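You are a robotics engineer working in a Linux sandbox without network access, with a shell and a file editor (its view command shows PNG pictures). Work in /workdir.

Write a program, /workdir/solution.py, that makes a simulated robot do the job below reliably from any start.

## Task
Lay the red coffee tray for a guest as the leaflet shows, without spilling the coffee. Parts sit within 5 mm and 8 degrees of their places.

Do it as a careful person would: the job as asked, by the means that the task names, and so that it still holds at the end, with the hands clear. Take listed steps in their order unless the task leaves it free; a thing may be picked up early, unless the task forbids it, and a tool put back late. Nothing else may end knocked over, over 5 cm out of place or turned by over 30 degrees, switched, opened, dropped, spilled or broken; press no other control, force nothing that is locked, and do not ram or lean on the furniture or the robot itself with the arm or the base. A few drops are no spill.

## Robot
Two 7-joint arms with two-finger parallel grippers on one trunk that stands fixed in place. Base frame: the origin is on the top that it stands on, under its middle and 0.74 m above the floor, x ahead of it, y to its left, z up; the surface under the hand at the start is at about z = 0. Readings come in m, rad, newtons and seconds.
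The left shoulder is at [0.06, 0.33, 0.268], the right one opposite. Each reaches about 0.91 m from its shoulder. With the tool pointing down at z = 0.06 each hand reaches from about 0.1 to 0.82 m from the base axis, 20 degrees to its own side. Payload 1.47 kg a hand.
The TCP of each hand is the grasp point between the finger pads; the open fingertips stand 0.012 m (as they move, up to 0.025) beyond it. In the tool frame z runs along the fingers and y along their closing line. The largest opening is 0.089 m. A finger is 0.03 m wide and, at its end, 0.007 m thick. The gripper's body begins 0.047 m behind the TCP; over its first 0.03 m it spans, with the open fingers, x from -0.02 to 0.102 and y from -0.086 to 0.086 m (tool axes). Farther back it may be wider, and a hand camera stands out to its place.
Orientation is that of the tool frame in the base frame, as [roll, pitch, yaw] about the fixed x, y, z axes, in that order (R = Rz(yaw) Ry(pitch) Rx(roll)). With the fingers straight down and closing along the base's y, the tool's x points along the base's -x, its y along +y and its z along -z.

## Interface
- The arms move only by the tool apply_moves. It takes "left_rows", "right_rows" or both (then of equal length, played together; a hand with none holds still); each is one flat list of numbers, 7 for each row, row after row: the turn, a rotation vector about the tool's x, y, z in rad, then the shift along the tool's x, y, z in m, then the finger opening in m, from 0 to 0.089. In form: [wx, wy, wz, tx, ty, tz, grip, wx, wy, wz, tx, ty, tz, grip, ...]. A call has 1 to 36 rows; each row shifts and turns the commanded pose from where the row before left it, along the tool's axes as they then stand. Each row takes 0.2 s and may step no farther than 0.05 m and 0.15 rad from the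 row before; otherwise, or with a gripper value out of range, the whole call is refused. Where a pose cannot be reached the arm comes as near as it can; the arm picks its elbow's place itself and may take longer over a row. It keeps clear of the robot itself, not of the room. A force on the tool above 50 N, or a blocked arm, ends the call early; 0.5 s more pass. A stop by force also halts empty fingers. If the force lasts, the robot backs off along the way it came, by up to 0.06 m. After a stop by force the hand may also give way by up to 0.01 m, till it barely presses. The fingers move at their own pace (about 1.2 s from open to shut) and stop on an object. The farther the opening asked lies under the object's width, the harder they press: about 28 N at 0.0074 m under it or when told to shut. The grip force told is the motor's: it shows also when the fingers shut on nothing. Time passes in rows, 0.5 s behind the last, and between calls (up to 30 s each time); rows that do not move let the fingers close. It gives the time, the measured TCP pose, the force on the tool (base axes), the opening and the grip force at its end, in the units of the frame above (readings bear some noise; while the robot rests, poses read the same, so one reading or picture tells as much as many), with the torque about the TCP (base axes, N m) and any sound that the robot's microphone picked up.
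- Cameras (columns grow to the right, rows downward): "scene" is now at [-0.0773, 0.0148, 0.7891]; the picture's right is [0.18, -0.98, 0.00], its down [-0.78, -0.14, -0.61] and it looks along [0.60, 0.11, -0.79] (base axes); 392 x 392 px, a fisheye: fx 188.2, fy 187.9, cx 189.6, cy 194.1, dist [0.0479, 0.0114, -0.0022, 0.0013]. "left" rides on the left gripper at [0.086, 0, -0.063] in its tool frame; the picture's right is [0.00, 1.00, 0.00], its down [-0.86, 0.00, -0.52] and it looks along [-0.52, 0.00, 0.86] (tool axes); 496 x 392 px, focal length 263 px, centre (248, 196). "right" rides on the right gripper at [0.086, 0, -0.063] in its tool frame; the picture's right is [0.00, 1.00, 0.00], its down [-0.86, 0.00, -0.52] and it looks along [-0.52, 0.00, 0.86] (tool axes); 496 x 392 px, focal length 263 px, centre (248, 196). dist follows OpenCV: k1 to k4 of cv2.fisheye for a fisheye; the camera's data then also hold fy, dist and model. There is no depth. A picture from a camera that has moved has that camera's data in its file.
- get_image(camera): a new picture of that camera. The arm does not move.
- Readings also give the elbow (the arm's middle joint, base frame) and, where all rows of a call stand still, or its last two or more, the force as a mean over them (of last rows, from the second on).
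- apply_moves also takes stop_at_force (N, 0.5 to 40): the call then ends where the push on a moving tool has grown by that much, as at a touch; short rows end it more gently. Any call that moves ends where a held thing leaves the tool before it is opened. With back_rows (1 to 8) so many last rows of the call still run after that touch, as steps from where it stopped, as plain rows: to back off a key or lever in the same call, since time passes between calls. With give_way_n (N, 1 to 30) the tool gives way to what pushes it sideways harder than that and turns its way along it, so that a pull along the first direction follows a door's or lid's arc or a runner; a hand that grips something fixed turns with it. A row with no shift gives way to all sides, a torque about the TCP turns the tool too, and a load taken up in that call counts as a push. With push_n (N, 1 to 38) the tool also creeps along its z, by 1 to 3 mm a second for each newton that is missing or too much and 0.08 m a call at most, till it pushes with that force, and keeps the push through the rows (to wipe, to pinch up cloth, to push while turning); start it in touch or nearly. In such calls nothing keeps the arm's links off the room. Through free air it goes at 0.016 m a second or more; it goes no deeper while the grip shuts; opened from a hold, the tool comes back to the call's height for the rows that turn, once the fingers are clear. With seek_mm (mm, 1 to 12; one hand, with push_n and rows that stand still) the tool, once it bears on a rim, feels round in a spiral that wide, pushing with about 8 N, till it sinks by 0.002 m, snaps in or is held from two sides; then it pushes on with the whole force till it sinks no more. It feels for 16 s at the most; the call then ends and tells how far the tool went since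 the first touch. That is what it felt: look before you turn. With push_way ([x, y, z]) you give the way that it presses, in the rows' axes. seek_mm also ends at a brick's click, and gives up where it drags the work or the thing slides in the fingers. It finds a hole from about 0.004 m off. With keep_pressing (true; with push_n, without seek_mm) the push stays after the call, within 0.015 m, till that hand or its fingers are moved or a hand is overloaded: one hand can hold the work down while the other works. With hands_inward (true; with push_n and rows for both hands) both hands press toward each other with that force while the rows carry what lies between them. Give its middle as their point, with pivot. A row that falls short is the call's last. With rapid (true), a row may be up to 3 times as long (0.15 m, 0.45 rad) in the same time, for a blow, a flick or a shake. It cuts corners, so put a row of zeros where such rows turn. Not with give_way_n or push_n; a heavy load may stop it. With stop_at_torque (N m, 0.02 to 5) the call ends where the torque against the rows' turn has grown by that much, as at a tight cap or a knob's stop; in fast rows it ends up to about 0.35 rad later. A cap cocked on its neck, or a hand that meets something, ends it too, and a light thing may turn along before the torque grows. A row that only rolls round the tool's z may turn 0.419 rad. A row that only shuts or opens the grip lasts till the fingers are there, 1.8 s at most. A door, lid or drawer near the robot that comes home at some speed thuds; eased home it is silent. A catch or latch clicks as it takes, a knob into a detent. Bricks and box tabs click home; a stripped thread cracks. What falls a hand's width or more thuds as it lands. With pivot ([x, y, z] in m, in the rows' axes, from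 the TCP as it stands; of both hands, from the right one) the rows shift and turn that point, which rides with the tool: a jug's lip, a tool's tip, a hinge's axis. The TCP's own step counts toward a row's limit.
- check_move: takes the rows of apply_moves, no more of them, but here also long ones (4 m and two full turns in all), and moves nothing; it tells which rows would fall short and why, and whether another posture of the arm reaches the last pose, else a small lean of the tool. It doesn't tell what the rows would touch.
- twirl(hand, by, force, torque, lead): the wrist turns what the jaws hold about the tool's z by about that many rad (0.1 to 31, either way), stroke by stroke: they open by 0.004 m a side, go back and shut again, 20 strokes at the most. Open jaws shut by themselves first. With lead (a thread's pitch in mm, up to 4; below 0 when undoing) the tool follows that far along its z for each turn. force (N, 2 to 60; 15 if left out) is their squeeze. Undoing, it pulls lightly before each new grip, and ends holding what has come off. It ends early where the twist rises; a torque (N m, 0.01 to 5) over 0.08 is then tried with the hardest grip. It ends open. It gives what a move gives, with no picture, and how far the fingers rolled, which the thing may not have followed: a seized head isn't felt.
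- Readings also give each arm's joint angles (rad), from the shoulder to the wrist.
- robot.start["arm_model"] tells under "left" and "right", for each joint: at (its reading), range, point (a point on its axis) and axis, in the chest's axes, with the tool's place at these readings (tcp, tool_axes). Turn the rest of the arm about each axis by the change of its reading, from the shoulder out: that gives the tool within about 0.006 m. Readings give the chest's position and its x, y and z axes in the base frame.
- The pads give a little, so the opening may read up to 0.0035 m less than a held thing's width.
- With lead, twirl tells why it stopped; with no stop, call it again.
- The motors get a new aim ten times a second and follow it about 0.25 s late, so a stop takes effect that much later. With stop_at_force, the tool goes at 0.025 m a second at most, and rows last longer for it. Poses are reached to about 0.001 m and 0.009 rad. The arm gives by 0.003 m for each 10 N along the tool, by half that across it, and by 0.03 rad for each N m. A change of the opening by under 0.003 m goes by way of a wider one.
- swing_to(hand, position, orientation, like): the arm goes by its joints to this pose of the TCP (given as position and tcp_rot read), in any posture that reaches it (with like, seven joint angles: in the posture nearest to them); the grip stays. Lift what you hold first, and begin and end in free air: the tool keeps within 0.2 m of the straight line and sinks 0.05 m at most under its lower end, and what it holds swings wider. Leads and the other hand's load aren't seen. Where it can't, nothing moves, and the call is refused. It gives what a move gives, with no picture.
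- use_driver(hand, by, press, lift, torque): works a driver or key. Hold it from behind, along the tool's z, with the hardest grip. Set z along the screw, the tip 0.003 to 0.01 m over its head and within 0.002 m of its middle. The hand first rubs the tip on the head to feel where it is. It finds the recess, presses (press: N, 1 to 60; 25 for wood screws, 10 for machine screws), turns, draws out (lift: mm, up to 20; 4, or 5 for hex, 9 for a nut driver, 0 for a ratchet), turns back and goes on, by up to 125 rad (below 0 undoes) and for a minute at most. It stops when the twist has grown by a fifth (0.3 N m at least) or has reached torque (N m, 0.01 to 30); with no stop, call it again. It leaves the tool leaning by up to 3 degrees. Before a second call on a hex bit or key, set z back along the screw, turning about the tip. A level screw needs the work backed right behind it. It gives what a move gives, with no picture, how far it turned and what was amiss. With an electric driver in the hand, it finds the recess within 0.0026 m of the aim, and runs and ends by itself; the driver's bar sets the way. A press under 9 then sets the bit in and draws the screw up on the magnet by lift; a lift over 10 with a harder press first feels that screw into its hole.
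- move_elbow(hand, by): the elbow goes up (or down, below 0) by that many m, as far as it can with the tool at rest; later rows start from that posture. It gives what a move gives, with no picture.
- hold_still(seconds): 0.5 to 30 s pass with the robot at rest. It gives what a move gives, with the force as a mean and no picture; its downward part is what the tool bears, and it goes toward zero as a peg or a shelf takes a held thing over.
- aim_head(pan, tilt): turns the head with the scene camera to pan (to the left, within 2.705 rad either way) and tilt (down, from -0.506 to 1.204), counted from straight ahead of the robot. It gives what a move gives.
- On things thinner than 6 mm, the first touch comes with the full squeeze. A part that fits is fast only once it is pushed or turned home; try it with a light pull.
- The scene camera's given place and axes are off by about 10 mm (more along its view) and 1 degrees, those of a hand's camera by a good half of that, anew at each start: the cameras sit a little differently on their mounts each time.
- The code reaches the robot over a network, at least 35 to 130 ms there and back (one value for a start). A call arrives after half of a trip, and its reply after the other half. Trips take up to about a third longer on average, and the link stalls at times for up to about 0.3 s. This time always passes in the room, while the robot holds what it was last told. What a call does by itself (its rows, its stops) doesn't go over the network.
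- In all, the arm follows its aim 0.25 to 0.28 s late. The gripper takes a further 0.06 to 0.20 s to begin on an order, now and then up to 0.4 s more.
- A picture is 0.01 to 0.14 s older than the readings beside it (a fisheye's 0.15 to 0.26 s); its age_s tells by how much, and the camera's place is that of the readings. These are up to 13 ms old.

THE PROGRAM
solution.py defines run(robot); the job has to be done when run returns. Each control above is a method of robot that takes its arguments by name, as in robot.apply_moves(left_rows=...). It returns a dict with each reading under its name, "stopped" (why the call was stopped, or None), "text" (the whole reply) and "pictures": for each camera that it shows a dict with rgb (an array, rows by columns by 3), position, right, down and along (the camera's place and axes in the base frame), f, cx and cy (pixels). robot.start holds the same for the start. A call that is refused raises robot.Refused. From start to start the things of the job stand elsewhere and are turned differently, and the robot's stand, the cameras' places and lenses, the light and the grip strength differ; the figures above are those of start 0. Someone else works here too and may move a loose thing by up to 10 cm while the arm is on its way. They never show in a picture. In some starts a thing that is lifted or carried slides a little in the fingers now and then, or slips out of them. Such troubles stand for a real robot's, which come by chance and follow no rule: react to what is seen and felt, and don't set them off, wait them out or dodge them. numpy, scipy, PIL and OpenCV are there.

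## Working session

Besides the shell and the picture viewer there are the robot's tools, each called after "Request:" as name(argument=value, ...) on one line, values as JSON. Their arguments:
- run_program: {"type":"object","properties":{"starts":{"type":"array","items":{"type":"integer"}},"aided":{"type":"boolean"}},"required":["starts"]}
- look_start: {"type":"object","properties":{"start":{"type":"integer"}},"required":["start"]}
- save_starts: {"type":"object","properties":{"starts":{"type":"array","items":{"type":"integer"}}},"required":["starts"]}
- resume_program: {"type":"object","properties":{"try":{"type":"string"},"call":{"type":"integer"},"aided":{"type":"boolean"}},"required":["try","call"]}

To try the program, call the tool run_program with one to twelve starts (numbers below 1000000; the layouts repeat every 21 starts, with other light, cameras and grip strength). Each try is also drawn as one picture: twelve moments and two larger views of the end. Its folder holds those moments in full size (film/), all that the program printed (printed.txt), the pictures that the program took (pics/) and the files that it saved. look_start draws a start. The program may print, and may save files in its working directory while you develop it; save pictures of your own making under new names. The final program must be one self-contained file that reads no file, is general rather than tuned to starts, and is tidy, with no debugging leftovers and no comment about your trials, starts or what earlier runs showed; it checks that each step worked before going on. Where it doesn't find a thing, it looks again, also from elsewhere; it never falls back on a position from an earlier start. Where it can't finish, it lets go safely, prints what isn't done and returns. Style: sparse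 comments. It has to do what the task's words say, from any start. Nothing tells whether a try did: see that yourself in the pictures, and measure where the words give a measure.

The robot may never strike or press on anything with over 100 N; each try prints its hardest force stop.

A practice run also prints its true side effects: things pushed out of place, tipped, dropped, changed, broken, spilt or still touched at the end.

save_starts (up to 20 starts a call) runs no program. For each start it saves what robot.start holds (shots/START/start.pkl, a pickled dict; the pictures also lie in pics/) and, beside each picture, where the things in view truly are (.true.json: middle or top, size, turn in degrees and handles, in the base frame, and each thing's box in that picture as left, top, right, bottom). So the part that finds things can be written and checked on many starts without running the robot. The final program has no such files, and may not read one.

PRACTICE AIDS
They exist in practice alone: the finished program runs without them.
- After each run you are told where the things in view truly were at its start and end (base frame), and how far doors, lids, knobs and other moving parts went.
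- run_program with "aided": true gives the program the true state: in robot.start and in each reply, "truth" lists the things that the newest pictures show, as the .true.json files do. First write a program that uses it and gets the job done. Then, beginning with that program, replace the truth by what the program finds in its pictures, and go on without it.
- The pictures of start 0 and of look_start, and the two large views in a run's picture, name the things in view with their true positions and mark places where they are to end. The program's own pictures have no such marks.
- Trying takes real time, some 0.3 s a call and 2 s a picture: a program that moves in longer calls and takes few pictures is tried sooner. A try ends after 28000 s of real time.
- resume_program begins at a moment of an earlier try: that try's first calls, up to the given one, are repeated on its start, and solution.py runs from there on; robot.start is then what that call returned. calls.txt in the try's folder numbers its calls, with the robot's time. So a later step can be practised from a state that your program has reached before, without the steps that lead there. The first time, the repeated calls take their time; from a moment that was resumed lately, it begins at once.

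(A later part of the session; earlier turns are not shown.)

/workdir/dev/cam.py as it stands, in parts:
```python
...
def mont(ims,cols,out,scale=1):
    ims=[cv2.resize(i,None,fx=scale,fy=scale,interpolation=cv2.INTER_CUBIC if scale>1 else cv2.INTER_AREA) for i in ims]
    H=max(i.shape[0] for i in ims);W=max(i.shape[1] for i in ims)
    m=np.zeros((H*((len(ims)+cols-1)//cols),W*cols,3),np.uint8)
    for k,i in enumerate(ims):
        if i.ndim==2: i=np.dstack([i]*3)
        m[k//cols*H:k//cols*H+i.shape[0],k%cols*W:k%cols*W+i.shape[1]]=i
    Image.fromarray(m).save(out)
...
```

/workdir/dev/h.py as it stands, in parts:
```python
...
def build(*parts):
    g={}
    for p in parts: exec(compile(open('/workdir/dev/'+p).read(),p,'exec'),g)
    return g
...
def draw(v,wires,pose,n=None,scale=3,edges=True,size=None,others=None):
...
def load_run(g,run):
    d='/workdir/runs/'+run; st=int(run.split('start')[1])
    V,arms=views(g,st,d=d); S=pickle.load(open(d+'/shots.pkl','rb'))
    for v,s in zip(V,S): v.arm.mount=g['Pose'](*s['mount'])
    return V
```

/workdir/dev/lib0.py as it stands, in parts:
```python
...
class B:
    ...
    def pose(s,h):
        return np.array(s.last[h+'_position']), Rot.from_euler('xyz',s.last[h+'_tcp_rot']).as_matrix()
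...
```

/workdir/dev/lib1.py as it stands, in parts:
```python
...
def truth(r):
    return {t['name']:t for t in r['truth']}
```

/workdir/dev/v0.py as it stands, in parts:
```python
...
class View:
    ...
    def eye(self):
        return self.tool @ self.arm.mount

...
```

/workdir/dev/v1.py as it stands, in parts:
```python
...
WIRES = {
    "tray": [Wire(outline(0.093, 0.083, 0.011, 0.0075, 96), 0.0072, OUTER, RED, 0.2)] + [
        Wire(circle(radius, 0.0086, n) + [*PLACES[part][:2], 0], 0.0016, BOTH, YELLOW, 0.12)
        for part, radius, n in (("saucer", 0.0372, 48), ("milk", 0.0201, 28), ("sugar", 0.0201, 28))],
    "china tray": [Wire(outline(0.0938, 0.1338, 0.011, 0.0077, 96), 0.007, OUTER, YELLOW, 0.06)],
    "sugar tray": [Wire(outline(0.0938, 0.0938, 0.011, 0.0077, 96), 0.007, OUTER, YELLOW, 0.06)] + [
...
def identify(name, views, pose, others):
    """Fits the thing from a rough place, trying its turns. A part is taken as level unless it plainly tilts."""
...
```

View /tmp/m.png

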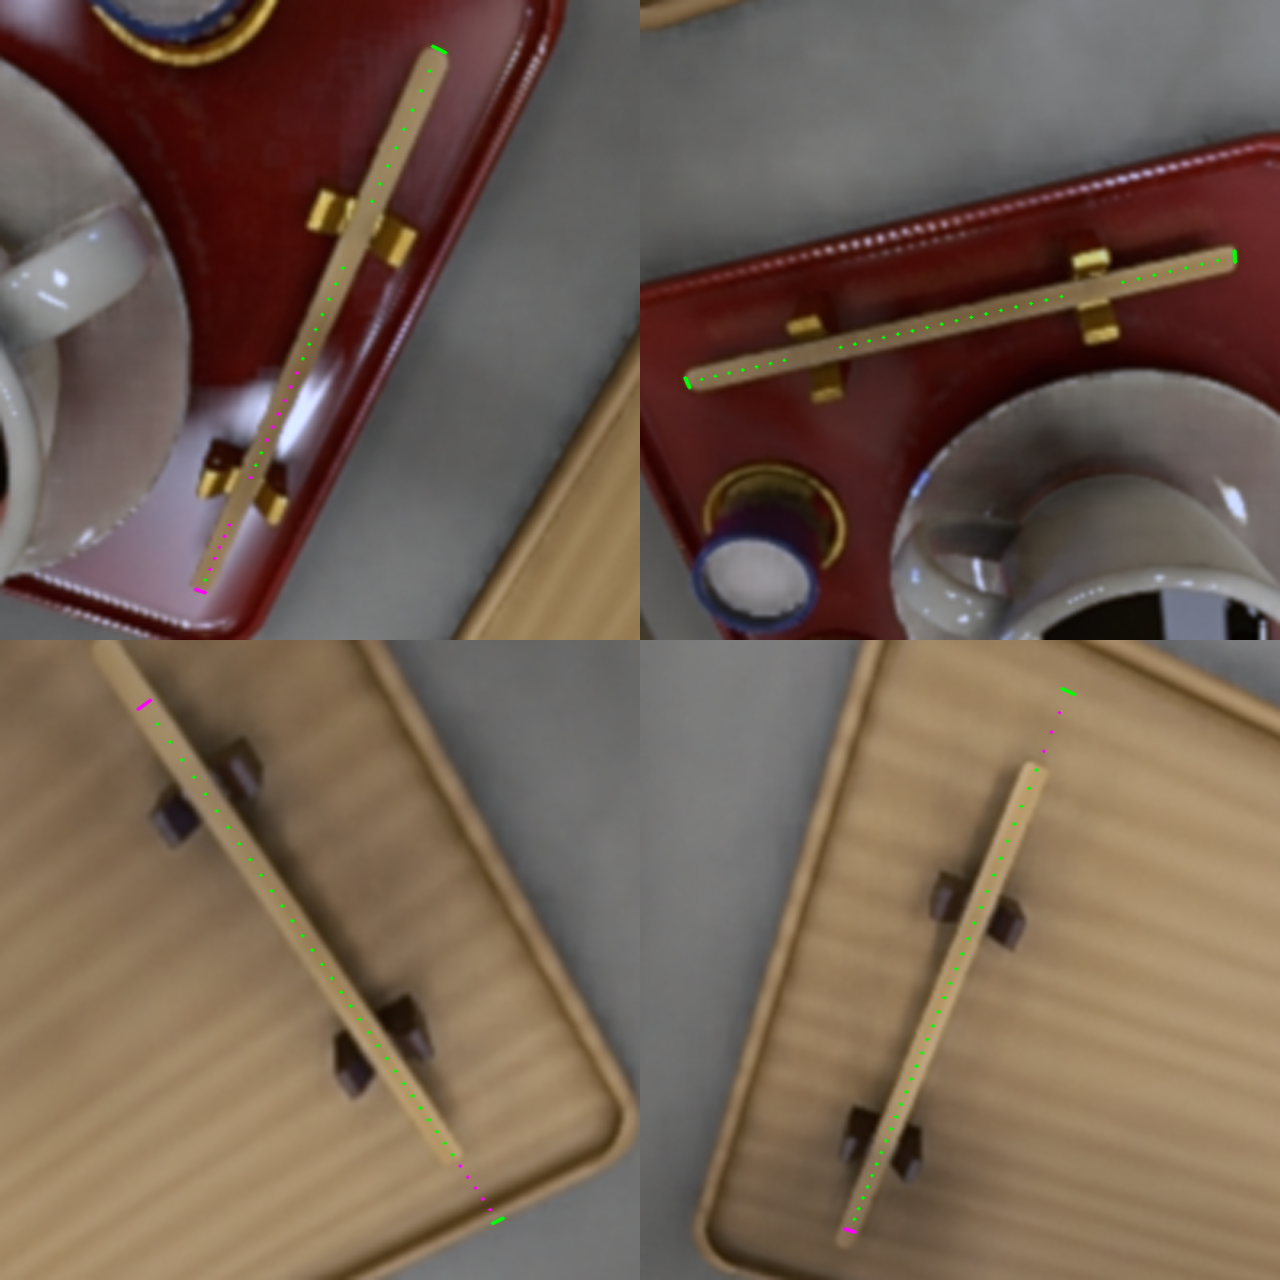

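```bash
cd /workdir && cat > dev/stats.py <<'E'
import glob,re,sys,numpy as np,collections
T=collections.defaultdict(lambda:([],[]))
for pre in sys.argv[1:]:
  for f in glob.glob(f'/workdir/runs/{pre}*/log.txt'):
    for l in open(f):
        m=re.match(r'\s+(locate|inspect|still) (.*?) p\[.*tilt ([\d.]+) seen ([\d.]+) met ([\d.]+) err \[(.*?)\] (\S+) true tilt (\d+)',l)
        if m:
            e=np.array(m[6].split(),float); seen,met=float(m[4]),float(m[5])
            if seen<(0.12 if (m[1],m[2])==('still','tray') else 0.6 if m[1]=='still' else 0.5): continue
            T[m[1],m[2]][int(np.linalg.norm(e)>6)].append((met,float(m[3]),int(m[8]),np.hypot(*e[:2]),e[2]))
for k in sorted(T):
    a,b=map(np.array,T[k])
    print(k,len(a),'true low',np.sort(a[:,0])[:6],'false high',np.sort(b[:,0])[::-1][:6] if len(b) else '', '| xy max',np.sort(a[:,3])[-3:].round(1),'z',np.sort(abs(a[:,4]))[-3:],'false tilts',np.sort(a[a[:,2]<2,1])[-3:])
E
python3 dev/stats.py 015 016 018 019; cat > /tmp/t6.py <<'E'
import sys; sys.path.insert(0,'/workdir/dev')
from h import *
g=build('p1_motion.py','p0_dev.py','v0.py','v1.py','p2_plan.py')
globals().update({k:g[k] for k in ('Pose','flat','rot','fit','WIRES','UP','identify','scores','leeway')})
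ims=[]
V=load_run(g,'019_start36')
I=[k for k,v in enumerate(V) if v.tag.startswith('sugar look')][2:]
for i in I[::2]:
    vs=V[i:i+2]; t=vs[1].truth['sugar']; oth={n:p for n,p in vs[1].truth.items() if n!='sugar'}
    f=identify('sugar',vs,t,oth); print(i,vs[0].arm.hand,f.seen,f.met,np.degrees(f.pose.tilt),(f.pose.p-t.p)*1000,vs[1].info['sugar']['tilt'])
    ims+=[draw(v,WIRES['sugar'],f.pose,n=81,size=300,others=oth) for v in vs]
V=load_run(g,'019_start37')
vs=V[56:58]
for n in ('tray','cup'):
    t=vs[1].truth[n]; oth={k:p for k,p in vs[1].truth.items() if k!=n}
    f=identify(n,vs,t,oth); print(n,f.seen,f.met,(f.pose.p-t.p)*1000, [ (v.eye.p-t.p).round(3) for v in vs])
    ims+=[draw(v,WIRES[n],f.pose,size=450,others=oth) for v in vs]
mont(ims[:-4],6,'/tmp/m.png'); mont(ims[-4:],4,'/tmp/m2.png')
from PIL import Image
mont([np.array(Image.open(f)) for f in ('/tmp/m.png','/tmp/m2.png')],1,'/tmp/m.png')
E
python3 /tmp/t6.py
```

```text
('inspect', 'cup') 22 true low [0.52 0.71 0.8  0.81 0.82 0.86] false high  | xy max [0.8 1.1 1.2] z [1.4 1.6 2.7] false tilts [0. 0. 0.]
('inspect', 'milk') 22 true low [0.84 0.86 0.87 0.91 0.95 0.95] false high  | xy max [0.9 1.4 2.4] z [1.3 1.4 2.4] false tilts [0. 0. 0.]
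('inspect', 'saucer') 22 true low [0.63 0.8  0.83 0.85 0.88 0.92] false high  | xy max [0.9 1.3 2.6] z [0.8 0.9 0.9] false tilts [2.  3.2 5.8]
('inspect', 'stirrer') 22 true low [0.71 0.73 0.8  0.82 0.86 0.91] false high  | xy max [0.8 0.8 0.8] z [1.  1.1 2.3] false tilts [0. 0. 0.]
('inspect', 'sugar') 22 true low [0.8  0.86 0.87 0.91 0.92 0.92] false high  | xy max [0.7 1.2 1.5] z [1.6 1.8 1.8] false tilts [0. 0. 0.]
('locate', 'cup') 53 true low [0.68 0.7  0.71 0.74 0.76 0.79] false high  | xy max [2.4 2.5 3.6] z [1.7 2.  2.1] false tilts [0. 0. 0.]
('locate', 'milk') 53 true low [0.64 0.68 0.86 0.88 0.88 0.89] false high [0.22 0.11 0.   0.  ] | xy max [0.7 0.8 0.9] z [1.1 1.1 1.1] false tilts [0. 0. 0.]
('locate', 'saucer') 54 true low [0.7  0.76 0.78 0.81 0.82 0.82] false high [0.07] | xy max [1.1 1.2 2.7] z [1.4 1.8 1.9] false tilts [0. 0. 0.]
('locate', 'stirrer') 50 true low [0.75 0.76 0.76 0.77 0.77 0.85] false high [0.8  0.61 0.59 0.56 0.52 0.49] | xy max [0.8 0.9 0.9] z [1.1 1.3 1.5] false tilts [0. 0. 0.]
('locate', 'sugar') 52 true low [0.82 0.86 0.88 0.88 0.88 0.88] false high [0.14 0.   0.   0.  ] | xy max [2.2 2.2 2.4] z [1.  1.  1.1] false tilts [3.6 4.2 4.3]
('locate', 'tray') 25 true low [0.33 0.51 0.56 0.74 0.74 0.75] false high  | xy max [0.7 0.9 2.8] z [0. 0. 0.] false tilts [0. 0. 0.]
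('still', 'cup') 133 true low [0.59 0.59 0.6  0.61 0.63 0.64] false high  | xy max [2.9 3.  4. ] z [1.9 2.1 2.7] false tilts [0. 0. 0.]
('still', 'milk') 82 true low [0.49 0.5  0.57 0.64 0.68 0.69] false high [0.02 0.01 0.   0.  ] | xy max [2.1 2.7 2.8] z [2.4 2.6 3.9] false tilts [0. 0. 0.]
('still', 'saucer') 66 true low [0.51 0.57 0.63 0.64 0.66 0.68] false high  | xy max [3.  3.2 4. ] z [2.5 2.5 2.5] false tilts [0. 0. 0.]
('still', 'stirrer') 63 true low [0.89 0.9  0.93 0.93 0.93 0.94] false high  | xy max [1.1 1.1 1.8] z [2.1 2.4 3.4] false tilts [0. 0. 0.]
('still', 'sugar') 75 true low [0.58 0.65 0.74 0.76 0.78 0.79] false high [0.16 0.   0.   0.  ] | xy max [2.7 2.9 4. ] z [1.6 2.  2.2] false tilts [3.6 4.2 4.3]
('still', 'tray') 257 true low [0.38 0.41 0.41 0.43 0.43 0.44] false high  | xy max [1.5 1.6 1.7] z [0. 0. 0.] false tilts [0. 0. 0.]
36 left 1.0 0.8854166666666666 4.192671013946361 [ 0.1869 -2.1511  0.8321] 0
40 left 1.0 0.8020833333333334 3.775645551817924 [ 0.2829 -2.5225  1.107 ] 0
44 left 1.0 0.875 0.0 [-0.029  -1.1113  0.7546] 3
tray 0.61 0.5302071810745802 [0.6378 0.1435 0.    ] [array([-0.021, -0.077,  0.232]), array([0.076, 0.027, 0.231])]
cup 1.0 0.5183353442698717 [0.842  0.8462 2.6437] [array([-0.037, -0.047,  0.222]), array([0.06 , 0.057, 0.222])]
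```

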